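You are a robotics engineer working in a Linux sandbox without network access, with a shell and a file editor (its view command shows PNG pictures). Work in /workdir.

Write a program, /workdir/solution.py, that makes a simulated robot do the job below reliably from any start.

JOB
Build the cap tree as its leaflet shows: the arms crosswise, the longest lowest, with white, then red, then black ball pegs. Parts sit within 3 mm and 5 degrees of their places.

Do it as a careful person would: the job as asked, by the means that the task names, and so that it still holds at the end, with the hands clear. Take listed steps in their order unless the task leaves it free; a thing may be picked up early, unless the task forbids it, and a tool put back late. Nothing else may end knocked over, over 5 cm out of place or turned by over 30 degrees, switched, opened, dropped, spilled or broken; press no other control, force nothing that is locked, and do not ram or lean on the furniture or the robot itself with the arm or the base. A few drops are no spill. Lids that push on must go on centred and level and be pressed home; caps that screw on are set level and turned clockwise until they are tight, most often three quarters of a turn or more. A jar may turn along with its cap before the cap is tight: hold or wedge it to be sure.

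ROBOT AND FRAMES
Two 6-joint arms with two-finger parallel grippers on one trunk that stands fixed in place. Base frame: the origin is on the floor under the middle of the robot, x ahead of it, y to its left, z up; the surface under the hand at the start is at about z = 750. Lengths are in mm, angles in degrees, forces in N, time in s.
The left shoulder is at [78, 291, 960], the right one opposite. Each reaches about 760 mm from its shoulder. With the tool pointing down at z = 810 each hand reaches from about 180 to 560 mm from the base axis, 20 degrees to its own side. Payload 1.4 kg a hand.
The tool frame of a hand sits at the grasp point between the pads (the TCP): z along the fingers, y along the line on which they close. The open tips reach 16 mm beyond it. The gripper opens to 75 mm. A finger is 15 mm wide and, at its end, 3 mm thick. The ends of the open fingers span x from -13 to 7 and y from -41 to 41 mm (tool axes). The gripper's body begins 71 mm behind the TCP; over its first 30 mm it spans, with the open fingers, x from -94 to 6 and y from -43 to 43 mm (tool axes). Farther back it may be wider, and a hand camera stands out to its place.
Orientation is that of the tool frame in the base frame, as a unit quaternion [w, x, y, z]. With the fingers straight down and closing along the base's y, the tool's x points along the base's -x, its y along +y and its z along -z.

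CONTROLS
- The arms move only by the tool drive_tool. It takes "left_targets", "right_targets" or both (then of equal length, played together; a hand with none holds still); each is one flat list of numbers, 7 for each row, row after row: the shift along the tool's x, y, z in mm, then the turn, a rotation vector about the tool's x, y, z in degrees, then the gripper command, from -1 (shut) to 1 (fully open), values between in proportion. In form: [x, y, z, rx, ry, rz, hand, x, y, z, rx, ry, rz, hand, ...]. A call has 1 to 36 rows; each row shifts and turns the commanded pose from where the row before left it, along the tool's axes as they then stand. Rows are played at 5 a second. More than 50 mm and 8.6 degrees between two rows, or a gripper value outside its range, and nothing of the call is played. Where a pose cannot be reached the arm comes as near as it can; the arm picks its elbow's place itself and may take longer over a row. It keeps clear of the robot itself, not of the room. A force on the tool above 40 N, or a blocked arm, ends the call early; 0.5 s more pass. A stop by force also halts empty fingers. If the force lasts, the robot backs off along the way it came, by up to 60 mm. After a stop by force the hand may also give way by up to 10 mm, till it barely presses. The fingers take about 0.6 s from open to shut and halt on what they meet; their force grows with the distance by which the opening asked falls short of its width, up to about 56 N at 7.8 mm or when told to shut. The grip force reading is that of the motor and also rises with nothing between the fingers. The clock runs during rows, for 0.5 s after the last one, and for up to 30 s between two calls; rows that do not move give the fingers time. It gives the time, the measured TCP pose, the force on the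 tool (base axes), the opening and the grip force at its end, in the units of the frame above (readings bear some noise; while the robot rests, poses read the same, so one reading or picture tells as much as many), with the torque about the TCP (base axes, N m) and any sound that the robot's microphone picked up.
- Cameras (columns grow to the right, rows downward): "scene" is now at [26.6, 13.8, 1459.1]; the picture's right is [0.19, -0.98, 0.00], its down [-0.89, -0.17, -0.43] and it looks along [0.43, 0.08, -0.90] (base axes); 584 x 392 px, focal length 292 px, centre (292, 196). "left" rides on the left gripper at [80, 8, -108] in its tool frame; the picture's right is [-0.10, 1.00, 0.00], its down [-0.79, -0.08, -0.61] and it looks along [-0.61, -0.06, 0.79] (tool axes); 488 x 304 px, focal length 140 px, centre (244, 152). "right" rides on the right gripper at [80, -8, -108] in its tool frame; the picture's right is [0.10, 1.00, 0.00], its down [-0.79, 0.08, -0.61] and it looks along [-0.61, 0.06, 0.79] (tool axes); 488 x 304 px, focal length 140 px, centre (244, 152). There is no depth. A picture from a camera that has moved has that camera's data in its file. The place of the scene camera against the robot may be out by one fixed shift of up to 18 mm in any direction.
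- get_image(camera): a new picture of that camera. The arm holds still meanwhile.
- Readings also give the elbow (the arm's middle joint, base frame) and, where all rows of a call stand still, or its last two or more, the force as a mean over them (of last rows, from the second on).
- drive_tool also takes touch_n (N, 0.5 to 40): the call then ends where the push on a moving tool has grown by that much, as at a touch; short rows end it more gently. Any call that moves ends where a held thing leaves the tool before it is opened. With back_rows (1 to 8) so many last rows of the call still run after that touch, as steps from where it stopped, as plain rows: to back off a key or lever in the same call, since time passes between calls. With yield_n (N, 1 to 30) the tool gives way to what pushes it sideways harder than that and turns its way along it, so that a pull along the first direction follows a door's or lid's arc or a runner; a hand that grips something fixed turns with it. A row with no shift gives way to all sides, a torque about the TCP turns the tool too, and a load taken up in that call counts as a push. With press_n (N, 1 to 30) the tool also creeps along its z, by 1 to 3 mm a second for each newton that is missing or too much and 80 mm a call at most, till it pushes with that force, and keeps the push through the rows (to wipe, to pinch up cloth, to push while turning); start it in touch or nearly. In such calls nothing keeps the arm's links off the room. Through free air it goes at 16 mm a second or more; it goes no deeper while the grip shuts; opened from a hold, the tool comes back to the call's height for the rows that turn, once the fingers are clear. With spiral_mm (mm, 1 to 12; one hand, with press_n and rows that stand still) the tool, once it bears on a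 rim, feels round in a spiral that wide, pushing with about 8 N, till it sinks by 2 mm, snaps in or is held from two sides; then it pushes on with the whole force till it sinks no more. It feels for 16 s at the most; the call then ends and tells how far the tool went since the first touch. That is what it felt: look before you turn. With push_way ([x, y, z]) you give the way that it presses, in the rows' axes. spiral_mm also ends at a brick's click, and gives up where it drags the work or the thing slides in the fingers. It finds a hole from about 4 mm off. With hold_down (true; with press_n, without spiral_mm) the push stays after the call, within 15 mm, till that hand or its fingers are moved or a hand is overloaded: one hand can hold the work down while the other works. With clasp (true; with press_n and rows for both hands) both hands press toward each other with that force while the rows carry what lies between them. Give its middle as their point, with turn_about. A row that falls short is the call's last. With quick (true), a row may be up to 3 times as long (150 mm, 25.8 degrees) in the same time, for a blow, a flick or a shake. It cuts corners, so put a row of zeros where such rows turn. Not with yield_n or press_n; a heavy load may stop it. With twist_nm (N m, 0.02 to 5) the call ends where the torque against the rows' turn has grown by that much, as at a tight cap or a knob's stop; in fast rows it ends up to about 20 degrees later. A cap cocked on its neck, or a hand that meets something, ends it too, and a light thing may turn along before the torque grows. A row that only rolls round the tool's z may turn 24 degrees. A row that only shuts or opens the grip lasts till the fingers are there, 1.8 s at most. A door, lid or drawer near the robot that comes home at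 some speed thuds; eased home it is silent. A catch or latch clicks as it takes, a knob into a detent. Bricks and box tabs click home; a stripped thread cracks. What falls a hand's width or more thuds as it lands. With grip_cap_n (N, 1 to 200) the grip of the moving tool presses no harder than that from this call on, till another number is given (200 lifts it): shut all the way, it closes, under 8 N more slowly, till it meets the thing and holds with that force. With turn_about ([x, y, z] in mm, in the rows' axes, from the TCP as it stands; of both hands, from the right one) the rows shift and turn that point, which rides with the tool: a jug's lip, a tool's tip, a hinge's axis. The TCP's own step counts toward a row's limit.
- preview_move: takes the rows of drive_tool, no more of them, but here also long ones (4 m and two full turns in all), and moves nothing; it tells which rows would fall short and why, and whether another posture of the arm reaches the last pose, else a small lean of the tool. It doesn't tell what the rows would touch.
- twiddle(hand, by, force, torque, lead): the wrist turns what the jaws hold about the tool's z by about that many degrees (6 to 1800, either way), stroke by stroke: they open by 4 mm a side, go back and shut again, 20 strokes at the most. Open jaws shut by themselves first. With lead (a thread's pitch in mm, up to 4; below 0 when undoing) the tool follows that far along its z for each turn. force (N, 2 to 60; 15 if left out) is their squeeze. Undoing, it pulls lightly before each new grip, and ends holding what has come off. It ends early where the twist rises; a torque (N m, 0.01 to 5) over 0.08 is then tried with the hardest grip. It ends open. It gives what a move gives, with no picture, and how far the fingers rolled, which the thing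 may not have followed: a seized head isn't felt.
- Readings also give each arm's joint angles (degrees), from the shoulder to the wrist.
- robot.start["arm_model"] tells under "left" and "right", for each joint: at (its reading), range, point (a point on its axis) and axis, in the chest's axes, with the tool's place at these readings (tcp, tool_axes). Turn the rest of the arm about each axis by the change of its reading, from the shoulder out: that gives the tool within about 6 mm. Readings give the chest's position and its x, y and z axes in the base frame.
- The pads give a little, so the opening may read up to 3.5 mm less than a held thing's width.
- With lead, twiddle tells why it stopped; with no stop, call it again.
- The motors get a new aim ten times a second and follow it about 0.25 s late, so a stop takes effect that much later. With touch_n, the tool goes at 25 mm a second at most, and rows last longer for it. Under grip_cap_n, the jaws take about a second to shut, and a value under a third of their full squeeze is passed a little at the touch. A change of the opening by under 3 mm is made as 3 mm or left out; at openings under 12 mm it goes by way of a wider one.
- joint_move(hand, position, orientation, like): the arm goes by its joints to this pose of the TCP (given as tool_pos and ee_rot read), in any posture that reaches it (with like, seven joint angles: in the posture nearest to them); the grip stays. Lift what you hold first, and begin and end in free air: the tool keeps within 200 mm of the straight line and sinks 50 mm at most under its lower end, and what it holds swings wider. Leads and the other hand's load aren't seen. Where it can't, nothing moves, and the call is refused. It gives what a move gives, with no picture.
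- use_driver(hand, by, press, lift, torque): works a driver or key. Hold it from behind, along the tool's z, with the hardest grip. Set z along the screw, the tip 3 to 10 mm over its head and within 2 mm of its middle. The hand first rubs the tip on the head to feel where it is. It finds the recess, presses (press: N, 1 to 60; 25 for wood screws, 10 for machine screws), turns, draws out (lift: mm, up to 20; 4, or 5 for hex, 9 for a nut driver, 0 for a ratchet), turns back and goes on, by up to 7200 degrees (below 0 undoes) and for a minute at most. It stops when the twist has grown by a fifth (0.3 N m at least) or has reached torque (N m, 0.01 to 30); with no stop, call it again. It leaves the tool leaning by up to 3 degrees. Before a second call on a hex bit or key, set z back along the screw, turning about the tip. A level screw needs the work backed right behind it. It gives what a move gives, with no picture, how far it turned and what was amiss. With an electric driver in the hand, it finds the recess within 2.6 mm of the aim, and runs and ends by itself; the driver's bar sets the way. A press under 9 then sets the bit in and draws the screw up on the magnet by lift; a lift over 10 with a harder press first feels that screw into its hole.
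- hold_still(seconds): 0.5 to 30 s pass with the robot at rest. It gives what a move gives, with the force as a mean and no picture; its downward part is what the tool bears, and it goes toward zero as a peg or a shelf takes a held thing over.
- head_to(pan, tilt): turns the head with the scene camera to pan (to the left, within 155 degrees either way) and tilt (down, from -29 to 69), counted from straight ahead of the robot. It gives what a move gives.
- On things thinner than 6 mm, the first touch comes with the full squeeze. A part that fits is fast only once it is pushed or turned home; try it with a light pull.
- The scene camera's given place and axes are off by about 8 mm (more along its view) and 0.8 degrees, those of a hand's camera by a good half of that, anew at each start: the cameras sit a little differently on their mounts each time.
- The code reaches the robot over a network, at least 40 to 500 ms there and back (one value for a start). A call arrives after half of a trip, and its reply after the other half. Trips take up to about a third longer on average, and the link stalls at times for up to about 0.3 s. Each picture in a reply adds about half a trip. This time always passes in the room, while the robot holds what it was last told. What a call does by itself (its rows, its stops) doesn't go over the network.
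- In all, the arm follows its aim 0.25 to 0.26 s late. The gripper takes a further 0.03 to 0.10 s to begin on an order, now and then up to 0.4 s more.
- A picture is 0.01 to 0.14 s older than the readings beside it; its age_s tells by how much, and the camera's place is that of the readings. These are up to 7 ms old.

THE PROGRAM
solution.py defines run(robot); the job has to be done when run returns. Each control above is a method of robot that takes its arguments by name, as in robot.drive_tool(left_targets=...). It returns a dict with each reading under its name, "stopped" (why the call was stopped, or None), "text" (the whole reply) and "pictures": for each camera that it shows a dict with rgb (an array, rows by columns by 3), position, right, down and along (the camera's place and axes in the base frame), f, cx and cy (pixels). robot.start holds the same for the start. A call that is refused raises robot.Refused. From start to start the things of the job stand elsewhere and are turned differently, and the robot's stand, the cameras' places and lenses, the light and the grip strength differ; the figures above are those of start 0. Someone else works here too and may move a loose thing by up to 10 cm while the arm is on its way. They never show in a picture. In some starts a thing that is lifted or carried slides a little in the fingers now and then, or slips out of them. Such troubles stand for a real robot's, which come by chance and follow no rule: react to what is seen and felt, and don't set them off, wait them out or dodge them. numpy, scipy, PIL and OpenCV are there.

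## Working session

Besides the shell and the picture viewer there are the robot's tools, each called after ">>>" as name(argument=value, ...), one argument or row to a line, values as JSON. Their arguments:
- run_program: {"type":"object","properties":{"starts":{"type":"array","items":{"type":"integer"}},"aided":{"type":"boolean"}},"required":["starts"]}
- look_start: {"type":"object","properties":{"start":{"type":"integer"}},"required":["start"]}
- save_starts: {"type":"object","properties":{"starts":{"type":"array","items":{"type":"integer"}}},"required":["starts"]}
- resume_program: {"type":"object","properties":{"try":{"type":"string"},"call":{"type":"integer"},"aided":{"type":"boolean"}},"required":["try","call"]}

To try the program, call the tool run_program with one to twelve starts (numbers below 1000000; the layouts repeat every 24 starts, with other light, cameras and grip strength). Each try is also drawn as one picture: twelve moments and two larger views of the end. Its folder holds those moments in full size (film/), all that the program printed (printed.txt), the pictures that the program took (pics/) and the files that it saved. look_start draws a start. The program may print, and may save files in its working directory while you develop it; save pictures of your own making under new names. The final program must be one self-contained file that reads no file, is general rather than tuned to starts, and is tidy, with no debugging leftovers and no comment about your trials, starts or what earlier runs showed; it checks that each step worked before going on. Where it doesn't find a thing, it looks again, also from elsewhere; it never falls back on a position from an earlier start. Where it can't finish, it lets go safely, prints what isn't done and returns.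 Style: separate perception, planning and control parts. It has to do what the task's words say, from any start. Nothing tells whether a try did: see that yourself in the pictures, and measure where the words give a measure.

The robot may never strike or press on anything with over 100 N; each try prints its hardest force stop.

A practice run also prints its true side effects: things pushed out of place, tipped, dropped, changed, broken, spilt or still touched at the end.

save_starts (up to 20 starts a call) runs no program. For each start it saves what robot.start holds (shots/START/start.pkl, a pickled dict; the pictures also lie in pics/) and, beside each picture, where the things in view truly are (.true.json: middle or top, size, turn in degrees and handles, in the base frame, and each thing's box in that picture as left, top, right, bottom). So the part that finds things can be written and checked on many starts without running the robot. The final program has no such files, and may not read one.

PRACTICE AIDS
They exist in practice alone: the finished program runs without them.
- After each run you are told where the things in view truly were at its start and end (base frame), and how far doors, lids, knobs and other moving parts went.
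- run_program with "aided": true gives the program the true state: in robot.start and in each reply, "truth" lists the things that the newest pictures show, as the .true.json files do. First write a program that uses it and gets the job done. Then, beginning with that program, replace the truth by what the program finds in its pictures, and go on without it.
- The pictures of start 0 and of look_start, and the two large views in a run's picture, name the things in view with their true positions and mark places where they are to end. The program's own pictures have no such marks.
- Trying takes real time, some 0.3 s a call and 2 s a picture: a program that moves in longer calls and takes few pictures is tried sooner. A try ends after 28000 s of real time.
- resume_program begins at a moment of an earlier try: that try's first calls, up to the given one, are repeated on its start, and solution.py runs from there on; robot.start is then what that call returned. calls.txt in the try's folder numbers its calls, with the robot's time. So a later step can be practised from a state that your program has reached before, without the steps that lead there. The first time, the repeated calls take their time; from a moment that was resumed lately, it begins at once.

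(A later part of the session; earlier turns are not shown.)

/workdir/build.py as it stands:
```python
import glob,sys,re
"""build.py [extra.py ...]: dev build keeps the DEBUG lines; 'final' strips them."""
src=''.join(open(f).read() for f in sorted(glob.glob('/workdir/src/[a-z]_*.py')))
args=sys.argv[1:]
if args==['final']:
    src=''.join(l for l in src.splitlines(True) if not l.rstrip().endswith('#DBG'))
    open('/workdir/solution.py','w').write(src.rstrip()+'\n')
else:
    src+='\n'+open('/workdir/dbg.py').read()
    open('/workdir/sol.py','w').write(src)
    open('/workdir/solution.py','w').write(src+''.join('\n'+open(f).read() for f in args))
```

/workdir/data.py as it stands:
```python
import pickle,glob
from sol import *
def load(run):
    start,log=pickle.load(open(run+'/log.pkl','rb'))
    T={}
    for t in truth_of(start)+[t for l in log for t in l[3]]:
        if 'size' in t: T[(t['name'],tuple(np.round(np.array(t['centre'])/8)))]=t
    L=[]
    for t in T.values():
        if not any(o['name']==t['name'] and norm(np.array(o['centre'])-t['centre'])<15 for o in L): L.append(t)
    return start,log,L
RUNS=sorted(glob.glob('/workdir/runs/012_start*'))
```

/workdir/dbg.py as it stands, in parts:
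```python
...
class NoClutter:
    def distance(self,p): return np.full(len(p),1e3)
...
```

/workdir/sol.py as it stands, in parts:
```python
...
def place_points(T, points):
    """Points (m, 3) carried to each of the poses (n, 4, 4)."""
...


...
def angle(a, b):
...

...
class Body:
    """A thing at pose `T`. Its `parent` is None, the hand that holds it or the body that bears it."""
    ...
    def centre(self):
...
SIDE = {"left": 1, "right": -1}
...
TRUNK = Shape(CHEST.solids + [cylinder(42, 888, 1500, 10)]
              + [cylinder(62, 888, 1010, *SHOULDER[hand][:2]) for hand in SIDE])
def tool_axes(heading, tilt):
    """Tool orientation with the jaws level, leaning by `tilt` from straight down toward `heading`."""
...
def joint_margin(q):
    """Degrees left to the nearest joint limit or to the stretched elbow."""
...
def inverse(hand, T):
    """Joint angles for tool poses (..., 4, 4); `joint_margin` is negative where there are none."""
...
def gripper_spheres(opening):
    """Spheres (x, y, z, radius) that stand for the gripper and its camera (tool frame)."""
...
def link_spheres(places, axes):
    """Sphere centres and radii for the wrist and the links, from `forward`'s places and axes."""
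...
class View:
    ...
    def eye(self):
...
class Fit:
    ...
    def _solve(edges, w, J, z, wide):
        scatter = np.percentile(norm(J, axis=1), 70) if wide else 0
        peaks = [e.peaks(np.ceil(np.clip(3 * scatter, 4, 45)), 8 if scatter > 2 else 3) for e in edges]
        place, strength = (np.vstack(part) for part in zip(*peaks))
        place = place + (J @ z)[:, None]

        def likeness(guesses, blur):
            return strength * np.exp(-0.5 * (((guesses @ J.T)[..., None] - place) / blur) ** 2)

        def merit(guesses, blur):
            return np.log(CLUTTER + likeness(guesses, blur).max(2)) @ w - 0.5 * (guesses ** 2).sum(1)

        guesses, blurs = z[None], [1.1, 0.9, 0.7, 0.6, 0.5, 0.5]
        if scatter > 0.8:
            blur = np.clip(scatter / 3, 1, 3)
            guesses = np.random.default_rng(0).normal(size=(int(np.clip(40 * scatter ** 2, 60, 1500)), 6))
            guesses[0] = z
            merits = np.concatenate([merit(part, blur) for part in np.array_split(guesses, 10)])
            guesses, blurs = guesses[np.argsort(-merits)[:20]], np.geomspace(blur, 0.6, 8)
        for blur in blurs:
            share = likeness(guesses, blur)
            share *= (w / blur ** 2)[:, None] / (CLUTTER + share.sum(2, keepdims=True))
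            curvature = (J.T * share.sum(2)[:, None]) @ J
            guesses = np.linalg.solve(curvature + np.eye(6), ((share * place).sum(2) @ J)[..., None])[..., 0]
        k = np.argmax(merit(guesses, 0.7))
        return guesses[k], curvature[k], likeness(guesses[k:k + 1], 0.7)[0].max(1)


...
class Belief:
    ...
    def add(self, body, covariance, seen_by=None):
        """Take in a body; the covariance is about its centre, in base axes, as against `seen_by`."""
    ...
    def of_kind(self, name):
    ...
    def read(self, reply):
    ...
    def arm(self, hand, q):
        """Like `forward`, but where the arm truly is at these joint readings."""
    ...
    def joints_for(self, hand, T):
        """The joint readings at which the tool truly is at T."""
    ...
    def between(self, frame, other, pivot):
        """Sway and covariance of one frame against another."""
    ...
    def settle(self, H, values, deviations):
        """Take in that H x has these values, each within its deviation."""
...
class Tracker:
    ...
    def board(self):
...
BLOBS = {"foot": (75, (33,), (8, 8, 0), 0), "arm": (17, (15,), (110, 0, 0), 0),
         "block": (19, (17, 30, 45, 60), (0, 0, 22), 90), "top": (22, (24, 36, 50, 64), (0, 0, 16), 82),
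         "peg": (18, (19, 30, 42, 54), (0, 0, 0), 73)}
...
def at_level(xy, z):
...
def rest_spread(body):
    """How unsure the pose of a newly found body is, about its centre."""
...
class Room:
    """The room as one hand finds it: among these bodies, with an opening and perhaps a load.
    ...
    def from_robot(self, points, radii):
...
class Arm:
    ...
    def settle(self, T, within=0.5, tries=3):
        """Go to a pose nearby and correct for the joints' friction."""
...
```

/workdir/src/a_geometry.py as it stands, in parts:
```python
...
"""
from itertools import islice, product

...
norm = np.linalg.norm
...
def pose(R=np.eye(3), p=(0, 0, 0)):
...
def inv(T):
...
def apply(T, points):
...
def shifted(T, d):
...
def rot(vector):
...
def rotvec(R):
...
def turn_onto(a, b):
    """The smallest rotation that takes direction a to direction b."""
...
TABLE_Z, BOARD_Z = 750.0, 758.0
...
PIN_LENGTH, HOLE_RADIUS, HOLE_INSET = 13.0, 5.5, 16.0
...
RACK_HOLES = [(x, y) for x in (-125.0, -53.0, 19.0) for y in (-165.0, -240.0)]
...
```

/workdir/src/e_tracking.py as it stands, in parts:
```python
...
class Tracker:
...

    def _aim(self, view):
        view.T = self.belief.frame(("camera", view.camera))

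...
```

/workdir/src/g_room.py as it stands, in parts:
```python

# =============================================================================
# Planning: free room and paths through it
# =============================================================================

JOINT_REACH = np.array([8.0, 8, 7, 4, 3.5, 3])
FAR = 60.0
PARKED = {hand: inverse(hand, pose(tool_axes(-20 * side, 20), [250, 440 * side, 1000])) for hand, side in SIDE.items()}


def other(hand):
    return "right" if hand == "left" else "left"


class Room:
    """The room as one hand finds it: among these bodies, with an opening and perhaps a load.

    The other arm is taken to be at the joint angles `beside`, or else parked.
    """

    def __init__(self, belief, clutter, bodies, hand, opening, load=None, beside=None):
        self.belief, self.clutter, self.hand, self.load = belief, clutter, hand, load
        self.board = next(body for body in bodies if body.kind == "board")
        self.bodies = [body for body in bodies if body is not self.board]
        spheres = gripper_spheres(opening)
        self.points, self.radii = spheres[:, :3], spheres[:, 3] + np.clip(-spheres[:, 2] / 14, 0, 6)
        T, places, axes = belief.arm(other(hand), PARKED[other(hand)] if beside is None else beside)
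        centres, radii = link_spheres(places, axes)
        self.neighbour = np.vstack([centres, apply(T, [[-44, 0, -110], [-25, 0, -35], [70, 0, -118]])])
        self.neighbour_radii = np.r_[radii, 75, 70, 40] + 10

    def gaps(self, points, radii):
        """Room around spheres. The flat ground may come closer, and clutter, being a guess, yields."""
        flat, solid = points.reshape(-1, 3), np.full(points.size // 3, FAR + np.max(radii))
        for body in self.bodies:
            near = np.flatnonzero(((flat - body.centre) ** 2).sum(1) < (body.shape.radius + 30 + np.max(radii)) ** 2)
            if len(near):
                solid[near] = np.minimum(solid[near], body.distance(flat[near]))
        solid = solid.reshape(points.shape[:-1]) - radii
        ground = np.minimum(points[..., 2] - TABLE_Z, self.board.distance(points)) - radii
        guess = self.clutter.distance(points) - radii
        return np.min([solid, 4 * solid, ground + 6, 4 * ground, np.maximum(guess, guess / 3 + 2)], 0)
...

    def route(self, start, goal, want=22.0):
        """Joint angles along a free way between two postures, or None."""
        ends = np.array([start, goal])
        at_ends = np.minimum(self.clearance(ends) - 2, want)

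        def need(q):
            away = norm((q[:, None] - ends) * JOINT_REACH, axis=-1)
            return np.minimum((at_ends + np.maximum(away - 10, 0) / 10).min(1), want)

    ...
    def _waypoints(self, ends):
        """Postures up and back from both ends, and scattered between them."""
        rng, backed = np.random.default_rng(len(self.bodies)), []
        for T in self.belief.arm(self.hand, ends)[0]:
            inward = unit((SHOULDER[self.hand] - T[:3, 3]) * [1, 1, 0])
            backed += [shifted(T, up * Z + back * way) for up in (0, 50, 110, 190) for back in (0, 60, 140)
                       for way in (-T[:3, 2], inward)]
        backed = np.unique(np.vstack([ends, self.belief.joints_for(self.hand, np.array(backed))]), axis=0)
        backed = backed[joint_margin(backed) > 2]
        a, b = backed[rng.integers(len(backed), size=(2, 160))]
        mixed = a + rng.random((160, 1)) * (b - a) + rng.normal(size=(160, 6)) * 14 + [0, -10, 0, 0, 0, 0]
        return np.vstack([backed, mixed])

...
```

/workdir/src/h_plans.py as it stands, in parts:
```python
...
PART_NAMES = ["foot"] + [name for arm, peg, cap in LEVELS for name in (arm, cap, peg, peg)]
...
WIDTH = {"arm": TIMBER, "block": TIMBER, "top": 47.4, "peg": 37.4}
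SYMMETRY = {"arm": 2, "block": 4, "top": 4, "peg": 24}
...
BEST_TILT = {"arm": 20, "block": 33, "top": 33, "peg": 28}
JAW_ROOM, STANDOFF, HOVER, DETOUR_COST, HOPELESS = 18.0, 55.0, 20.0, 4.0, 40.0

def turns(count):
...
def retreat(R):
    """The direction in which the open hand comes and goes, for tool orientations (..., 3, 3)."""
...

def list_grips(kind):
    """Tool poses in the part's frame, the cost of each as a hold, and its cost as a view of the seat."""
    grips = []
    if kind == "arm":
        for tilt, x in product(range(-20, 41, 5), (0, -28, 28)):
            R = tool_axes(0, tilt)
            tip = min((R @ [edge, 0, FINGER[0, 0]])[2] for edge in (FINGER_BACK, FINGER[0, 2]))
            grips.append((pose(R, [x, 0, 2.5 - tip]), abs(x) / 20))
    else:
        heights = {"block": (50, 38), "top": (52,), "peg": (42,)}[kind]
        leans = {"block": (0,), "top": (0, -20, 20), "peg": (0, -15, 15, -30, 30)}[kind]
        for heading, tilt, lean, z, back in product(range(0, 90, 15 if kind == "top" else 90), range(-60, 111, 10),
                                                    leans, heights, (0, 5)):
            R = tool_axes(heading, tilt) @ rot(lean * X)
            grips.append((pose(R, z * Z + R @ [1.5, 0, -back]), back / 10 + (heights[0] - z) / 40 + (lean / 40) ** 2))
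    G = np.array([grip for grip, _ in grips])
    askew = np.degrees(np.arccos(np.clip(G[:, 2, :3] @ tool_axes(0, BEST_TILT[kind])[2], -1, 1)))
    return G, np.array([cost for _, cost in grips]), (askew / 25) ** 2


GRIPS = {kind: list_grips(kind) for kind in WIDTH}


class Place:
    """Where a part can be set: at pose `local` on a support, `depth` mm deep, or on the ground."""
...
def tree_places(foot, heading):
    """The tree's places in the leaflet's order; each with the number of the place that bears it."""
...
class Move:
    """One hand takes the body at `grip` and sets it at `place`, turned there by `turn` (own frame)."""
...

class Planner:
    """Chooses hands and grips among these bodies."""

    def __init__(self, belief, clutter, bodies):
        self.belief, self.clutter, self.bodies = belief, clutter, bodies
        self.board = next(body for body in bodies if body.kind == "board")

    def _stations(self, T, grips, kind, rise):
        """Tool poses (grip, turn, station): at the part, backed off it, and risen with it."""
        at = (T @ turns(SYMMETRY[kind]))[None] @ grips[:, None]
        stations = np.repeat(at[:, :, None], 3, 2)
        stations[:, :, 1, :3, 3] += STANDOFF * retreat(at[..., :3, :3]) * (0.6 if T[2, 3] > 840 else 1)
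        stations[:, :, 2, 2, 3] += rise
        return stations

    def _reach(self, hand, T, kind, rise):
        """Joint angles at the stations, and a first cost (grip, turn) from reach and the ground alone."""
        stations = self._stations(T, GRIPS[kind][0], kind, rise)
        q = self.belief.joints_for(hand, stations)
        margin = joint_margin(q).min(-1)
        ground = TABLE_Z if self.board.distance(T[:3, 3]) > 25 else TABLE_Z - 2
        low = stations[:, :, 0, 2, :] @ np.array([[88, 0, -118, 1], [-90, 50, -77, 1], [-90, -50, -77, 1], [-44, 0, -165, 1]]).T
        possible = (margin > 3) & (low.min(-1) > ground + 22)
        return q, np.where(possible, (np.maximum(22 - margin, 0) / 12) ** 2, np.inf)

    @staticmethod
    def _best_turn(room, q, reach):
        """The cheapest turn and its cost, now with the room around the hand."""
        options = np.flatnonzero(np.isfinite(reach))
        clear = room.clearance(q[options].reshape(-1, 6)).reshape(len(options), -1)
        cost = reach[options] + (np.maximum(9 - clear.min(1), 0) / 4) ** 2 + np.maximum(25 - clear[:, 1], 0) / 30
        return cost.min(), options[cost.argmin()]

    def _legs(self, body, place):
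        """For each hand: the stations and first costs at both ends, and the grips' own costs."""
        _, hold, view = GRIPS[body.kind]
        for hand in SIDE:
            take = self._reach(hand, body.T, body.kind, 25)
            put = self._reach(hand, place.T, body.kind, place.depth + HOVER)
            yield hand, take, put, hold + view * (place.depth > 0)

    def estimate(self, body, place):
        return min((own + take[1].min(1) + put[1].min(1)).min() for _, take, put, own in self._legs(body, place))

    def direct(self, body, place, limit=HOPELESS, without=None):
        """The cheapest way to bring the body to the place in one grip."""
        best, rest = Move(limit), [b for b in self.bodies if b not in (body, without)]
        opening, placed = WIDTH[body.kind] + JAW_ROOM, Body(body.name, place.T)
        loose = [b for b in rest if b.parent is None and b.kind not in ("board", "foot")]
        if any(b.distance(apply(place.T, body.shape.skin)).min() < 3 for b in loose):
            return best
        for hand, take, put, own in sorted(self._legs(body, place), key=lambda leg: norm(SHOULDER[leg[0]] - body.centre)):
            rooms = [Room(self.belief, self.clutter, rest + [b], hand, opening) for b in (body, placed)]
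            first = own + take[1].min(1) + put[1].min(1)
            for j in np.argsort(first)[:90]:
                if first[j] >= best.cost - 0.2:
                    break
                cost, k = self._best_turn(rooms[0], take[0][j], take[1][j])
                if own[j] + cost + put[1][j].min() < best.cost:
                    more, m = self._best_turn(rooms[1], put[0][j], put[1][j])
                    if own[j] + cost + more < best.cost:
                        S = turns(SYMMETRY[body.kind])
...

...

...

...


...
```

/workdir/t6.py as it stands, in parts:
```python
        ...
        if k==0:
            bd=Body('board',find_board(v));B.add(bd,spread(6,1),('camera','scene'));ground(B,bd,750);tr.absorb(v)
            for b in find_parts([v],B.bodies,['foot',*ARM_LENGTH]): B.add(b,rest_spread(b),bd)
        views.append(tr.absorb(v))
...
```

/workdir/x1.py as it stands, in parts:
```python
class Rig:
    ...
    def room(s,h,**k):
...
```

```bash
cd /workdir && sed -i 's/product(range(-20, 41, 5), (0, -28, 28))/product(range(-20, 51, 5), (0, -28, 28))/' src/h_plans.py && python3 build.py && cat >> dbg.py <<'E'
def why(room,q):
    T,places,axes=room.belief.arm(room.hand,q);centres,radii=link_spheres(places,axes);g=place_points(T,room.points);out=[]
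    for nm,P,r in(('grip',g,room.radii),('link',centres,radii+8)):
        D={b.name:b.distance(P)-r for b in room.bodies};D['ground']=np.minimum(P[...,2]-750,room.board.distance(P))-r;D['clutter']=room.clutter.distance(P)-r
        D['robot']=room.from_robot(P[:,:7] if nm=='link' else P,r[:7]-8 if nm=='link' else r)
        for b in room.bodies:
            d=b.distance(P)-r
            if d.min()<D[b.name].min(): D[b.name]=d
        for k,d in D.items():
            if d.min()<(9 if k!='ground' else 2.4):
                i=np.unravel_index(d.argmin(),d.shape);out.append('%s@%d %s-%s %.0f'%(nm,i[0],np.int32(room.points[i[1]]) if nm=='grip' else i[1],k,d.min()))
    return 'm%.0f '%joint_margin(q).min()+'; '.join(out)
def explain(P,body,place,n=3):
    rest=[b for b in P.bodies if b is not body];op=WIDTH[body.kind]+JAW_ROOM
    for hand,take,put,own in P._legs(body,place):
        rooms=[Room(P.belief,P.clutter,rest+[b],hand,op) for b in(body,Body(body.name,place.T))];first=own+take[1].min(1)+put[1].min(1);o=[]
        for j in np.argsort(first)[:60]:
            if np.isfinite(first[j]):
                c,k=P._best_turn(rooms[0],take[0][j],take[1][j]);d,m=P._best_turn(rooms[1],put[0][j],put[1][j]);o.append((own[j]+c+d,j,c,k,d,m))
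        print(hand,'feasible take',np.isfinite(take[1].min(1)).sum(),'put',np.isfinite(put[1].min(1)).sum(),'both',np.isfinite(first).sum())
        for t,j,c,k,d,m in sorted(o)[:n]:
            G=GRIPS[body.kind][0][j];print('  %.1f own %.1f tilt %d at %s'%(t,own[j],np.degrees(np.arctan2(G[0,2],-G[2,2])),G[:3,3]),'\n     take %.1f'%c,why(rooms[0],take[0][j][k]),'\n     put %.1f'%d,why(rooms[1],put[0][j][m]))
E
python3 build.py; cat > t9.py <<'E'
from data import *
import sys
for a in sys.argv[1:]:
    n,hd,k=a.split(',');B,C=pickle.load(open('v/state%s.pkl'%n,'rb'));foot=B.of_kind('foot')[0];k=int(k)
    for b in B.bodies: b.shape=Body(b.name,b.T).shape
    y=np.degrees(np.arctan2(foot.T[1,0],foot.T[0,0]));hd=min((0,90),key=lambda h:abs((y+h-int(hd)+90)%180-90))
    pl=[p for p,_ in tree_places(foot,hd)]
    for p in pl[:k]:
        b=max([b for b in B.bodies if b.name==p.name and b.parent is None],key=lambda b:b.centre[0]);b.T=p.T;b.parent=foot
    for b in B.bodies:
        if b.name==pl[k].name and b.parent is None: print(a,b.name,b.centre,'tilt',int(angle(b.axis,Z)));explain(Planner(B,C,B.bodies),b,pl[k],1)
E
python3 t9.py 26,0,8 29,0,8 36,0,8 38,0,4 41,0,0 38,0,1 26,90,1 44,0,1
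```

```text
26,0,8 short arm [470.1 218.1 764.5] tilt 10
left feasible take 39 put 9 both 9
  23.8 own 2.4 tilt 45 at [-28.    0.   18.3] 
     take 21.3 m28 grip@2 [-80 -36 -77]-medium arm 7; grip@0 [ 5 27 14]-short arm 9; grip@0 [ 5 27 14]-ground -2 
     put 0.2 m21 grip@0 [ 0 27 14]-short arm 9
right feasible take 0 put 0 both 0
29,0,8 short arm [365.4 208.3 766.8] tilt 1
left feasible take 45 put 15 both 15
  47.9 own 2.8 tilt 50 at [-28.    0.   17.7] 
     take 44.9 m6 grip@1 [-85 -38 -55]-medium arm -4; grip@2 [-80 -36 -77]-red peg 2; grip@0 [ 5 27 14]-short arm 9; grip@1 [  88    8 -118]-robot -6; link@0 1-medium arm 9; link@2 1-red peg 9 
     put 0.2 m25 grip@0 [ 5 27 14]-short arm 9
right feasible take 3 put 7 both 3
  47.1 own 2.8 tilt 50 at [-28.    0.   17.7] 
     take 44.0 m11 grip@1 [-85 -38 -55]-medium arm -4; grip@2 [-80 -36 -77]-red peg 2; grip@0 [ 5 27 14]-short arm 9; grip@1 [  88    8 -118]-robot -6 
     put 0.3 m19 grip@0 [ 5 27 14]-short arm 9
36,0,8 short arm [512.  197.5 766.7] tilt 2
left feasible take 34 put 5 both 5
  167.6 own 2.8 tilt 50 at [28.   0.  17.7] 
     take 155.8 m47 grip@2 [ -44    0 -135]-medium arm 6; grip@0 [  88   -8 -118]-short arm -0; link@0 1-medium arm -10; link@2 1-red peg -9 
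     put 8.9 m9 grip@0 [  88    8 -118]-short arm -0
right feasible take 0 put 4 both 0
38,0,4 medium arm [451.9 377.7 764.2] tilt 2
left feasible take 39 put 5 both 5
  3.6 own 1.0 tilt 45 at [ 0.   0.  18.3] 
     take 0.3 m33 grip@0 [  88   -8 -118]-medium arm 7 
     put 2.4 m5 grip@0 [  88   -8 -118]-medium arm 7
right feasible take 0 put 0 both 0
41,0,0 long arm [465.7 231.4 764.5] tilt 8
left feasible take 42 put 29 both 29
  14.8 own 0.4 tilt 35 at [ 0.   0.  19.3] 
     take 14.2 m44 grip@0 [-1 27  8]-long arm 9; grip@0 [ 5 27 14]-ground -2 
     put 0.2 m33 grip@0 [  4 -27   8]-long arm 9
right feasible take 0 put 27 both 0
38,0,1 block [ 570.3 -105.9  800.5] tilt 0
left feasible take 8 put 54 both 8
  89.6 own 0.8 tilt 50 at [-1.   0.  36.9] 
     take 88.0 m15 grip@1 [  88    8 -118]-long arm -7; grip@0 [  88    8 -118]-foot -2; grip@0 [-20 -33 -32]-block 7 
     put 0.8 m35 grip@0 [-20 -33 -32]-block 7
right feasible take 23 put 20 both 8
  55.5 own 1.0 tilt 50 at [-4.8  0.  52.1] 
     take 53.7 m38 grip@0 [  88    8 -118]-white peg -5; grip@0 [ -7  31 -20]-block 8 
     put 0.9 m16 grip@0 [ -7  31 -20]-block 8
38,0,1 block [685.1 110.4 788.5] tilt 55
left feasible take 6 put 54 both 0
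right feasible take 0 put 20 both 0
26,90,1 block [633.3 105.  801. ] tilt 0
left feasible take 14 put 57 both 14
  114.4 own 0.8 tilt 29 at [-3.8  0.  41.6] 
     take 104.1 m5 grip@0 [  88   -8 -118]-long arm -8; grip@0 [-32 -12 -77]-block -1; grip@0 [-85  38 -55]-clutter -3 
     put 9.5 m26 grip@0 [-32 -12 -77]-block -1
right feasible take 4 put 24 both 4
  106.6 own 1.7 tilt 59 at [-5.1  0.  51.2] 
     take 104.3 m8 grip@1 [  88    8 -118]-long arm -8; grip@0 [  88    8 -118]-foot -5; grip@0 [-14 -31 -20]-block 8 
     put 0.6 m28 grip@0 [-14 -31 -20]-block 8
26,90,1 block [ 426.7 -304.6  767.6] tilt 88
left feasible take 0 put 57 both 0
right feasible take 30 put 24 both 18
  2.5 own 1.7 tilt 59 at [-5.1  0.  51.2] 
     take 0.2 m31 grip@2 [ -6 -27  14]-block 8 
     put 0.6 m28 grip@0 [-14 -31 -20]-block 8
44,0,1 block [ 531.3 -106.5  800.3] tilt 0
left feasible take 12 put 34 both 12
  310.8 own 0.6 tilt 40 at [-4.4  0.  52.9] 
     take 309.6 m12 grip@0 [ -6  38 -55]-long arm -15; grip@0 [  88   -8 -118]-foot -0; grip@0 [ -7 -31 -20]-block 8 
     put 0.7 m30 grip@0 [ -7  31 -20]-block 8
right feasible take 50 put 37 both 28
  1.3 own 0.1 tilt 40 at [-1.1  0.  49. ] 
     take 0.5 m35 grip@0 [ -1 -33 -32]-block 7 
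     put 0.7 m38 grip@0 [ -1 -33 -32]-block 7
44,0,1 block [ 365.1 -342.8  801.6] tilt 0
left feasible take 4 put 34 both 4
  885.7 own 1.2 tilt 59 at [-0.8  0.  48.7] 
     take 883.9 m5 grip@0 [ -7  31 -20]-block 8; grip@0 [  88    8 -118]-black peg -27; grip@0 [  88    8 -118]-ground -6 
     put 0.7 m38 grip@0 [  88    8 -118]-long arm 8; grip@0 [ -7  31 -20]-block 8
right feasible take 50 put 37 both 28
  1.3 own 0.1 tilt 40 at [-1.1  0.  49. ] 
     take 0.5 m27 grip@0 [ -1 -33 -32]-block 7 
     put 0.7 m38 grip@0 [ -1 -33 -32]-block 7
```

```bash
cd /workdir && python3 - <<'E'
s=open('src/g_room.py').read()
route=s[s.index('    def route('):]
head='''
# =============================================================================
# Planning: free room and paths through it
# =============================================================================

JOINT_REACH = np.array([8.0, 8, 7, 4, 3.5, 3])
FAR = 60.0
PARKED = {hand: inverse(hand, pose(tool_axes(-20 * side, 20), [250, 440 * side, 1000])) for hand, side in SIDE.items()}


def other(hand):
    return "right" if hand == "left" else "left"


class Space:
    """Distances to the nearest obstacle, on a grid over the table."""

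    CELL, CORNER = 7.0, np.array([-20.0, -700, TABLE_Z])

    def __init__(self):
        self.cells = np.moveaxis(np.indices((124, 201, 66), np.float32), 0, -1) * self.CELL + np.float32(self.CORNER)
        self.fixed = self.trunk = np.float32(TRUNK.distance(self.cells) - 4)
        self.patches = {}

    def set_clutter(self, clutter):
        """Clutter is mapped generously, so some way into it still counts as a near miss."""
        distance = clutter.distance(self.cells) + 3
        self.fixed = np.minimum(self.trunk, np.float32(np.maximum(distance, distance / 3 + 4)))

    def field(self, bodies):
        field = self.fixed.copy()
        if len(self.patches) > 60:
            self.patches.clear()
        for body in bodies:
            key = body.name, body.T.round(1).tobytes()
            if key not in self.patches:
                corners = (apply(body.T, np.vstack(body.shape.hulls)) - self.CORNER) / self.CELL
                region = tuple(slice(max(int(a) - 12, 0), max(int(b) + 14, 0)) for a, b in zip(corners.min(0), corners.max(0)))
                self.patches[key] = region, np.float32(body.distance(self.cells[region]) - 1)
            region, distance = self.patches[key]
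            field[region] = np.minimum(field[region], distance)
        return field


class Room:
    """The room as one hand finds it: among these bodies, with an opening and perhaps a load.

    The other arm is taken to be at the joint angles `beside`, or else parked.
    """

    def __init__(self, belief, space, bodies, hand, opening, load=None, beside=None):
        self.belief, self.hand, self.load = belief, hand, load
        self.board = next(body for body in bodies if body.kind == "board")
        self.field = space.field([body for body in bodies if body is not self.board])
        spheres = gripper_spheres(opening)
        self.points, self.radii = spheres[:, :3], spheres[:, 3] + np.clip(-spheres[:, 2] / 14, 0, 6)
        self.neighbour, self.bulk = self._bulk(*belief.arm(other(hand), PARKED[other(hand)] if beside is None else beside))

    @staticmethod
    def _bulk(T, places, axes):
        """A few large spheres that hold a whole arm."""
        centres, radii = link_spheres(places, axes)
        hand = np.array([[-44, 0, -110], [-25, 0, -35], [70, 0, -118]]) @ np.swapaxes(T[..., :3, :3], -1, -2)
        return np.concatenate([centres, hand + T[..., None, :3, 3]], -2), np.r_[radii, 70, 62, 40] + 4

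    def distance(self, points):
        """How far points are from all but the table and the board."""
        index = np.moveaxis((points - Space.CORNER) / Space.CELL, -1, 0)
        return map_coordinates(self.field, index, order=1, mode="nearest")

    def gaps(self, points, radii):
        """Room around spheres. The flat ground may come closer, and overlaps count fourfold."""
        solid, ground = self.distance(points) - radii, points[..., 2] - TABLE_Z - radii
        low = ground < 50
        ground[low] = np.minimum(ground[low], self.board.distance(points[low]) - np.broadcast_to(radii, low.shape)[low])
        return np.minimum(np.minimum(solid, 3 * solid), np.minimum(ground + 6, 4 * ground))

    def clearance(self, q):
        """The least room (mm) around arm, gripper and load, for each row of joint angles."""
        T, places, axes = self.belief.arm(self.hand, q)
        centres, radii = link_spheres(places, axes)
        bulk, sizes = self._bulk(T, places, axes)
        parts = [self.gaps(place_points(T, self.points), self.radii), self.gaps(centres[:, :7], radii[:7] + 4),
                 (norm(bulk[:, :, None] - self.neighbour, axis=-1) - self.bulk).min(2) - sizes]
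        if self.load:
            shape, held = self.load
            links = (centres - T[:, None, :3, 3]) @ T[:, :3, :3]
            skin = place_points(T @ held, shape.skin[::2])
            parts += [shape.distance(apply(inv(held), links)) - radii + 15, self.gaps(skin, 3),
                      (norm(skin[:, ::4, None] - self.neighbour, axis=-1) - self.bulk).min(2)]
        return np.where(joint_margin(q) > 1, np.min([part.min(1) for part in parts], 0), -FAR)

'''
route=route.replace("np.random.default_rng(len(self.bodies))","np.random.default_rng(0)")
open('src/g_room.py','w').write(head+route)
s=open('src/h_plans.py').read()
s=s.replace('''    G = np.array([grip for grip, _ in grips])
    askew = np.degrees(np.arccos(np.clip(G[:, 2, :3] @ tool_axes(0, BEST_TILT[kind])[2], -1, 1)))
    return G, np.array([cost for _, cost in grips]), (askew / 25) ** 2


GRIPS = {kind: list_grips(kind) for kind in WIDTH}
''','''    G, hold = np.array([grip for grip, _ in grips]), np.array([cost for _, cost in grips])
    spheres = gripper_spheres(WIDTH[kind])
    room = body.shape.distance(place_points(G, spheres[:, :3])) - spheres[:, 3]
    fits = (room.min(1) > -1) & (room[:, spheres[:, 2] < -60].min(1) > 6)
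    askew = np.degrees(np.arccos(np.clip(G[:, 2, :3] @ tool_axes(0, BEST_TILT[kind])[2], -1, 1)))
    return G[fits], hold[fits], (askew[fits] / 25) ** 2


GRIPS = {name: list_grips(Body(name, np.eye(4))) for name in PART_NAMES[1:]}
''').replace("def list_grips(kind):","def list_grips(body):").replace("    grips = []\n","    kind, grips = body.kind, []\n")
s=s.replace("(0, -28, 28)","(0, -25, 25, -50, 50)").replace("abs(x) / 20","(x / 30) ** 2")
s=s[:s.index('class Planner:')]+'''class Planner:
    """Chooses hands and grips for one body, among the other bodies as they stand."""

    def __init__(self, belief, space, bodies, body):
        self.belief, self.body, self.others = belief, body, [b for b in bodies if b is not body]
        self.rooms = {hand: Room(belief, space, self.others, hand, WIDTH[body.kind] + JAW_ROOM) for hand in SIDE}
        self.grips, self.hold, self.view = GRIPS[body.name]
        self.turns = turns(SYMMETRY[body.kind])

    def access(self, hand, T, rise, wanted):
        """Cost (grip, turn) of having the hand on the body at pose T, for the `wanted` grips.

        It counts the joints' margin and the room around the hand: there, backed off, and risen.
        """
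        cost = np.full((len(self.grips), len(self.turns)), np.inf)
        at = (T @ self.turns)[None] @ self.grips[wanted, None]
        stations = np.repeat(at[:, :, None], 3, 2)
        stations[:, :, 1, :3, 3] += STANDOFF * retreat(at[..., :3, :3]) * (0.6 if T[2, 3] > 840 else 1)
        stations[:, :, 2, 2, 3] += rise
        q = self.belief.joints_for(hand, stations)
        margin = joint_margin(q).min(-1)
        some = np.where(margin > 3, (np.maximum(22 - margin, 0) / 12) ** 2, np.inf)
        reached = np.isfinite(some)
        if reached.any():
            clear = self.rooms[hand].clearance(q[reached].reshape(-1, 6)).reshape(-1, 3)
            some[reached] += (np.maximum(9 - clear.min(1), 0) / 4) ** 2 + np.clip(25 - clear[:, 1], 0, 25) / 30
        cost[wanted] = some
        return cost

    def take(self, hand, T=None, wanted=slice(None)):
        return self.access(hand, self.body.T if T is None else T, LIFT, wanted)

    def put(self, hand, place, wanted=slice(None)):
        """Like `take`, for setting the body down; with the grips' own costs."""
        own = self.hold + self.view * (place.depth > 0)
        skin = apply(place.T, self.body.shape.skin)
        loose = [b for b in self.others if b.parent is None and b.kind not in ("board", "foot")]
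        if any(norm(b.centre - place.T[:3, 3]) < 250 and b.distance(skin).min() < 3 for b in loose):
            own = own + HOPELESS
        return self.access(hand, place.T, place.depth + HOVER, wanted) + own[:, None]

    def _join(self, hand, take, put, place):
        """The cheapest move for these costs at both ends."""
        total = take.min(1) + put.min(1)
        j = total.argmin()
        first, last = self.turns[take[j].argmin()], self.turns[put[j].argmin()]
        return Move(total[j], self.body, hand, first @ self.grips[j], place, last @ inv(first))

    def direct(self, place):
        """The cheapest way to bring the body to the place in one grip."""
        takes = {hand: self.take(hand) for hand in SIDE}
        return cheapest(self._join(hand, take, self.put(hand, place, take.min(1) < HOPELESS), place) for hand, take in takes.items())

    def stops(self):
        """Free places where the body can wait: holes of the rack, then spots on the board and the table."""
        body, room, rng = self.body, self.rooms["left"], np.random.default_rng(0)
        board, lying = room.board, BLOBS[body.kind][3]
        if body.kind == "peg":
            holes = [Place(body.name, board, pose(p=[x, y, 10]), PIN_LENGTH) for x, y in RACK_HOLES]
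            yield from (hole for hole in holes if room.distance(apply(hole.T, [body.shape.centre]))[0] > 32)
        for _ in range(1500):
            R = rot(rng.integers(24) * 15 * Z) @ rot(lying * (body.kind == "peg" or rng.random() < 0.3) * Y)
            shadow = (body.shape.skin - body.shape.centre) @ R.T + [rng.uniform(-140, 120), rng.uniform(-480, 400), 0]
            inside = board.shape.distance(at_level(shadow[:, :2], 4.0))
            on_rack = (board.shape.distance(at_level(shadow[:, :2], 22.0)) < 13).any()
            if not on_rack and (inside.max() < -3 or inside.min() > 10) and shadow[:, 0].min() > -165:
                middle = (shadow - body.shape.skin @ R.T)[0, :2]
                height = 8 * (inside.max() < 0) - (np.vstack(body.shape.hulls) @ R.T)[:, 2].min()
                place = Place(body.name, board, pose(R, [*middle, height]))
                if room.distance(apply(place.T, body.shape.skin)).min() > (24 if inside.max() < 0 else 50):
                    yield place

    def detour(self, place, limit, later=None):
        """The best move to a stop from which the body can reach the place, there as planner `later` finds it."""
        later, best = later or self, Move(limit)
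        takes, puts = ({hand: f(hand) for hand in SIDE} for f in (self.take, lambda hand: later.put(hand, place)))
        least = min(take.min() for take in takes.values()), min(put.min() for put in puts.values())
        for stop in islice(self.stops(), 40 if self.body.kind == "peg" else 160):
            spare = min(best.cost - DETOUR_COST - sum(least), 5)
            if spare < 0.7:
                break
            second = min((later.take(hand, stop.T, put.min(1) < least[1] + spare).min(1) + put.min(1)).min() for hand, put in puts.items())
            if second < least[1] + spare:
                first = cheapest(self._join(hand, take, self.put(hand, stop, take.min(1) < least[0] + spare), stop)
                                 for hand, take in takes.items())
                first.cost += DETOUR_COST + second + 0.5 * (stop.depth == 0)
                best = cheapest([best, first])
        return best

    def bring(self, place):
        """The next move toward the place: all the way, or to a stop if that gives a better grip."""
        direct = self.direct(place)
        return cheapest([direct, self.detour(place, direct.cost - 1)], prefer_real=True)


def cheapest(moves, prefer_real=False):
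    return min([move for move in moves if move.body and move.cost < HOPELESS], key=lambda move: move.cost, default=Move(HOPELESS))


class Rehearsal:
    """The rest of the build thought through: which part goes where, and which must be fetched early."""

    def __init__(self, belief, space, places):
        self.belief, self.space, self.places = belief, space, [place for place in places if not place.part]
        self.parts, self.early, self.costs = {}, [], {}
        for name in sorted({place.name for place in self.places}, key=lambda name: (name != "block", name)):
            self._assign(name)
        for place in self.places:
            if self.costs[place] > DETOUR_COST + 3 and self.early:
                self.costs[place] = min(self.costs[place], self._rate(self.parts[place], place)[0])
        self.cost = sum(self.costs.values())

    def planner(self, body, place):
        """A planner for the body among the things as they will stand when the place's turn has come."""
        done = self.places[:self.places.index(place)]
        later = {p.name for p in self.places if p not in done and p is not place}
        gone = [self.parts.get(p) for p in done] + self.early
        bodies = [b for b in self.belief.bodies if b not in gone and (b.parent or b.name in later or b.kind in ("board", "foot"))]
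        ghosts = [Body(p.name, p.T) for p in done]
        for ghost in ghosts:
            ghost.parent = place.support
        return Planner(self.belief, self.space, bodies + ghosts, body)

    def _rate(self, body, place):
        """The cost of bringing the body to the place in its turn, and whether to fetch it early for that."""
        then = self.planner(body, place)
        takes, puts = [then.take(hand) for hand in SIDE], [then.put(hand, place) for hand in SIDE]
        by_stop = DETOUR_COST + 1 + np.min(puts)
        cost = min(HOPELESS, by_stop + np.min(takes), *((take.min(1) + put.min(1)).min() for take, put in zip(takes, puts)))
        if cost > by_stop + 1.5:
            now = Planner(self.belief, self.space, [b for b in self.belief.bodies if b not in self.early], body)
            early = by_stop + 1 + min(now.take(hand).min() for hand in SIDE)
            if early < cost:
                return early, True
        return cost, False

    def _assign(self, name):
        places = [place for place in self.places if place.name == name]
        parts = [body for body in self.belief.of_kind(name) if body.parent is None]
        rated = {(body, place): self._rate(body, place) for body in parts for place in places}
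        pairs = min((list(zip(order, places)) for order in permutations(parts)), key=lambda pairs: sum(rated[p][0] for p in pairs))
        for body, place in pairs:
            self.parts[place], self.costs[place] = body, rated[body, place][0]
            self.early += [body] * rated[body, place][1]

'''
s=s.replace("JAW_ROOM, STANDOFF, HOVER, DETOUR_COST, HOPELESS = 18.0, 55.0, 20.0, 4.0, 40.0","JAW_ROOM, STANDOFF, LIFT, HOVER = 18.0, 55.0, 25.0, 14.0\nDETOUR_COST, HOPELESS = 3.0, 40.0")
s=s.replace(", prefer_real=True","").replace(", prefer_real=False","")
open('src/h_plans.py','w').write(s)
s=open('src/a_geometry.py').read()
s=s.replace("import islice, product","import islice, permutations, product")
open('src/a_geometry.py','w').write(s)
s=open('src/e_tracking.py').read()
s=s.replace('''    def _aim(self, view):''','''    def rest_on_ground(self, body):
        """Take in that a body which stands about upright on the table or the board does so exactly."""
        foot, belief = body.T[:3, 3], self.belief
        if body.kind == "board":
            ground, level = None, TABLE_Z
        else:
            ground = self.board
            outside = ground.distance(np.c_[np.vstack([foot, apply(body.T, body.shape.hulls[0])])[:, :2], np.full(len(body.shape.hulls[0]) + 1, TABLE_Z + 4)])
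            level = ground.T[2, 3] + (8 if outside[0] < 0 else 0)
            if body.kind == "peg" and min(norm((apply(ground.T, [*hole, 0]) - foot)[:2]) for hole in RACK_HOLES) < 9:
                level += 2
            if (outside[0] > -3 and outside.min() < 0) or abs(foot[2] - level) > 6 or angle(body.axis, Z) > 13:
                return
        H = belief.between(body, ground, foot)[0][2:5]
        belief.settle(H, np.r_[level - foot[2], rotvec(turn_onto(body.axis, Z))[:2]], (0.3, 0.2, 0.2) if ground else (0.3, 0.03, 0.03))

    def _aim(self, view):''')
open('src/e_tracking.py','w').write(s)
s=open('t6.py').read()
s=s.replace("B.add(b,rest_spread(b),bd)","B.add(b,rest_spread(b),bd);tr.rest_on_ground(b)").replace("ground(B,bd,750)","tr.rest_on_ground(bd)")
open('t6.py','w').write(s)
s=open('dbg.py').read()
s=s[:s.index('def why(')]+'''def why(P,hand,q):
    room=P.rooms[hand];T,places,axes=room.belief.arm(hand,q);centres,radii=link_spheres(places,axes);g=place_points(T,room.points);out=[]
    for nm,X_,r in(('grip',g,room.radii),('link',centres[:,:7],radii[:7]+4)):
        d=room.gaps(X_,r)
        if d.min()<9:
            i=np.unravel_index(d.argmin(),d.shape);p=X_[i];b=min(P.others,key=lambda b:b.distance(p));e=b.distance(p)-r[i[1]]
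            out.append('%s@%d %s gap %.0f (%s %.0f, z %.0f)'%(nm,i[0],np.int32(room.points[i[1]]) if nm=='grip' else i[1],d.min(),b.name,e,p[2]))
    return 'm%.0f '%joint_margin(q).min()+'; '.join(out)
def explain(P,T,rise=LIFT,own=0):
    for hand in SIDE:
        c=P.access(hand,T,rise,slice(None))+own;j,k=np.unravel_index(c.argmin(),c.shape)
        if not np.isfinite(c.min()): print('   ',hand,'no reach');continue
        at=T@P.turns[k]@P.grips[j];G=P.grips[j];q=P.belief.joints_for(hand,np.array([at,shifted(at,STANDOFF*retreat(at[:3,:3])*(.6 if T[2,3]>840 else 1)),shifted(at,rise*Z)]))
        print('   ',hand,'%.1f tilt %d'%(c.min(),np.degrees(np.arctan2(G[0,2],-G[2,2]))),'z',np.round(at[:3,2]*100),why(P,hand,q))
'''
open('dbg.py','w').write(s)
E
python3 build.py; rm -f log.txt; export OMP_NUM_THREADS=1; (python3 t6.py 0 1 2 3 4 5 > o1.txt &  python3 t6.py 6 7 8 9 10 11 > o2.txt; wait); cat o1.txt o2.txt; cat > t7.py <<'E'
from data import *
import sys,time,sol
S=Space()
ab=lambda n:n[:1]+n.split()[-1][0]
for n in sys.argv[1:]:
    B,C=pickle.load(open('v/state%s.pkl'%n,'rb'));foot=B.of_kind('foot')[0];S.set_clutter(C)
    for b in B.bodies: b.shape=Body(b.name,b.T).shape
    t=time.time();R=[Rehearsal(B,S,[p for p,_ in tree_places(foot,hd)]) for hd in(0,90)];r=min(R,key=lambda r:r.cost)
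    print(n,'yaw%4d'%((np.degrees(np.arctan2(r.places[0].T[1,0],r.places[0].T[0,0]))+90)%180-90),'%.0f/%.0f %.0fs'%(r.cost,max(x.cost for x in R),time.time()-t),' '.join('%s %.1f%s'%(ab(p.name),r.costs[p],'E' if r.parts[p] in r.early else '') for p in r.places),flush=True)
    for p in r.places:
        if r.costs[p]>9:
            b=r.parts[p];print('  ',p.name,b.centre,'tilt',int(angle(b.axis,Z)),'then/now/put');P=r.planner(b,p);explain(P,b.T);explain(Planner(B,S,B.bodies,b),b.T);explain(P,p.T,p.depth+HOVER,(P.hold+P.view)[:,None])
E
(python3 t7.py 24 26 28 29 34 36 > o1.txt &  python3 t7.py 38 39 41 43 44 46 > o2.txt; wait); cat o1.txt o2.txt
```

```text
24 14 3+5s minmerit 0.65 
26 14 2+8s minmerit 0.57 
28 14 2+7s minmerit 0.60 black peg [-0.3  2.3 -0.6] dy0 tilt 57/73 m0.60
29 14 2+6s minmerit 0.62 
34 14 3+7s minmerit 0.63 medium arm [-3.7  4.4 -7.2] dy0 tilt 0/10 m0.66
36 14 3+9s minmerit 0.66 
38 14 3+7s minmerit 0.68 
39 14 3+7s minmerit 0.56 
41 14 2+6s minmerit 0.66 
43 14 2+6s minmerit 0.62 
44 14 3+6s minmerit 0.67 black peg [-6.6  6.1 10.7] dy0 tilt 0/0 m0.67
46 14 3+10s minmerit 0.59 black peg [-8.8  1.6 -0.2] dy0 tilt 74/73 m0.59
24 yaw   6 20/23 7s la 0.2 bb 0.0 wp 0.0 wp 0.0 ma 0.3 bb 5.0E rp 2.5 rp 2.3 sa 3.5 tt 0.5 bp 1.4 bp 4.3
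26 yaw   1 19/54 5s la 0.3 bb 5.0E wp 0.8 wp 0.0 ma 1.3 bb 1.7 rp 0.0 rp 0.8 sa 2.1 tt 1.8 bp 0.8 bp 4.5
28 yaw -78 22/22 6s la 0.2 bb 0.1 wp 0.2 wp 0.0 ma 0.4 bb 0.2 rp 0.0 rp 5.0 sa 5.2 tt 3.8 bp 0.2 bp 6.9
29 yaw   2 53/58 6s la 0.2 bb 0.0 wp 0.6 wp 0.0 ma 2.3 bb 40.0 rp 1.1 rp 0.4 sa 5.9E tt 0.5 bp 0.2 bp 2.1
   block [577.2 -77.5 768.1] tilt 88 then/now/put
    left 1965.3 tilt 110 z [100.   9.  -0.] m12 grip@0 [-10 -36 -77] gap -161 (board -5, z 732); link@0 0 gap -168 (board -42, z 771)
    right 1603.1 tilt 40 z [25. 97. -3.] m12 grip@0 [-10 -36 -77] gap -151 (board 7, z 735); link@0 0 gap -82 (board -20, z 780)
    left 1965.3 tilt 110 z [100.   9.  -0.] m12 grip@0 [-10 -36 -77] gap -161 (board -5, z 732); link@0 0 gap -168 (board -42, z 771)
    right 1603.1 tilt 40 z [25. 97. -3.] m12 grip@0 [-10 -36 -77] gap -151 (board 7, z 735); link@0 0 gap -82 (board -20, z 780)
    left 0.0 tilt 29 z [  3. -50. -87.] m22 
    right 0.1 tilt 40 z [ -3.  64. -76.] m23 
34 yaw   4 52/54 6s la 0.3 bb 0.0 wp 0.0 wp 0.1 ma 40.0 bb 0.0 rp 1.8 rp 0.0 sa 5.1 tt 0.1 bp 4.6 bp 0.5
   medium arm [329.8 289.1 756.8] tilt 0 then/now/put
    left 53.0 tilt 0 z [   0.   -0. -100.] m41 grip@0 [  5 -27  14] gap -20 (board -5, z 754)
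    right no reach
    left 53.0 tilt 0 z [   0.   -0. -100.] m41 grip@0 [  5 -27  14] gap -20 (board -5, z 754)
    right no reach
    left 0.5 tilt 29 z [  4. -50. -87.] m19 
    right 0.5 tilt 29 z [ -4.  50. -87.] m19 
36 yaw -78 26/27 5s la 0.3 bb 1.4 wp 0.0 wp 0.0 ma 0.9 bb 6.9E rp 0.8 rp 5.0E sa 6.9E tt 1.2 bp 2.3 bp 0.8
38 yaw   2 65/96 5s la 0.4 bb 4.1 wp 0.0 wp 1.3 ma 2.8 bb 40.0 rp 0.2 rp 0.2 sa 1.8 tt 4.7 bp 8.8 bp 0.2
   block [685.9 111.5 788.2] tilt 55 then/now/put
    left 505.0 tilt 100 z [ 70.   2. -72.] m6 grip@2 [-56 -12 -77] gap -81 (white peg -26, z 903); link@0 0 gap -17 (medium arm -5, z 990)
    right no reach
    left 112.3 tilt 100 z [ 70.   2. -72.] m6 grip@0 [  88   -8 -118] gap -33 (foot -10, z 808)
    right no reach
    left 0.3 tilt 40 z [ 64.   3. -76.] m17 
    right 1.5 tilt 59 z [ 87.   4. -50.] m15 
39 yaw   3 50/53 6s la 0.3 bb 0.1 wp 0.2 wp 0.0 ma 0.5 bb 40.0 rp 0.0 rp 0.0 sa 2.5 tt 4.1 bp 0.3 bp 1.6
   block [625.1  96.5 768.4] tilt 89 then/now/put
    left 2639.1 tilt -50 z [ 24. -97.   4.] m4 grip@0 [-80 -36 -77] gap -187 (board 2, z 726); link@0 0 gap -196 (board -49, z 750)
    right no reach
    left 2639.1 tilt -50 z [ 24. -97.   4.] m4 grip@0 [-80 -36 -77] gap -187 (board 2, z 726); link@0 0 gap -196 (board -49, z 750)
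    right no reach
    left 0.0 tilt 29 z [ 50.   4. -86.] m21 
    right 0.6 tilt 50 z [ 77.   5. -64.] m18 
41 yaw  -4 51/57 6s la 0.3 bb 0.0 wp 0.5 wp 0.0 ma 1.1 bb 40.0 rp 0.0 rp 0.6 sa 5.7 tt 0.5 bp 0.2 bp 2.2
   block [672.3  15.7 791.2] tilt 54 then/now/put
    left 689.2 tilt 110 z [ 82.  10. -56.] m5 grip@0 [ -44    0 -135] gap -96 (white peg -31, z 907); link@0 6 gap -37 (medium arm -11, z 984)
    right 721.3 tilt 110 z [ 82.  10. -56.] m5 grip@0 [ -44    0 -135] gap -98 (white peg -32, z 910); link@0 6 gap -36 (medium arm -11, z 982)
    left 62.4 tilt 110 z [ 82.  10. -56.] m5 grip@0 [  88    8 -118] gap -22 (foot -7, z 788)
    right 98.3 tilt 110 z [ 82.  10. -56.] m5 grip@0 [  88    8 -118] gap -30 (foot -9, z 791)
    left 0.1 tilt 40 z [ 64.  -5. -76.] m24 
    right 0.2 tilt 40 z [ 64.  -5. -76.] m18 
43 yaw  88 12/17 5s la 0.3 bb 0.7 wp 0.0 wp 0.0 ma 1.1 bb 0.3 rp 0.0 rp 0.9 sa 7.5E tt 0.5 bp 0.2 bp 0.7
44 yaw   0 12/12 6s la 0.3 bb 0.1 wp 0.3 wp 0.0 ma 0.6 bb 0.0 rp 4.0 rp 0.0 sa 5.9 tt 0.1 bp 0.0 bp 0.9
46 yaw -18 62/63 5s la 0.2 bb 0.1 wp 0.0 wp 0.8 ma 4.9 bb 40.0 rp 0.0 rp 8.4 sa 2.3 tt 2.7 bp 2.3 bp 0.6
   block [684.5  99.3 784.5] tilt 65 then/now/put
    left 1710.8 tilt 100 z [ 52. -85.   4.] m6 grip@0 [  88    8 -118] gap -156 (board -7, z 734); link@0 0 gap -75 (board -19, z 789)
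    right no reach
    left 1710.8 tilt 100 z [ 52. -85.   4.] m6 grip@0 [  88    8 -118] gap -156 (board -7, z 734); link@0 0 gap -102 (long arm -33, z 789)
    right no reach
    left 0.0 tilt 29 z [ 47. -16. -87.] m20 
    right 0.4 tilt 40 z [ 21.  61. -77.] m15 
```

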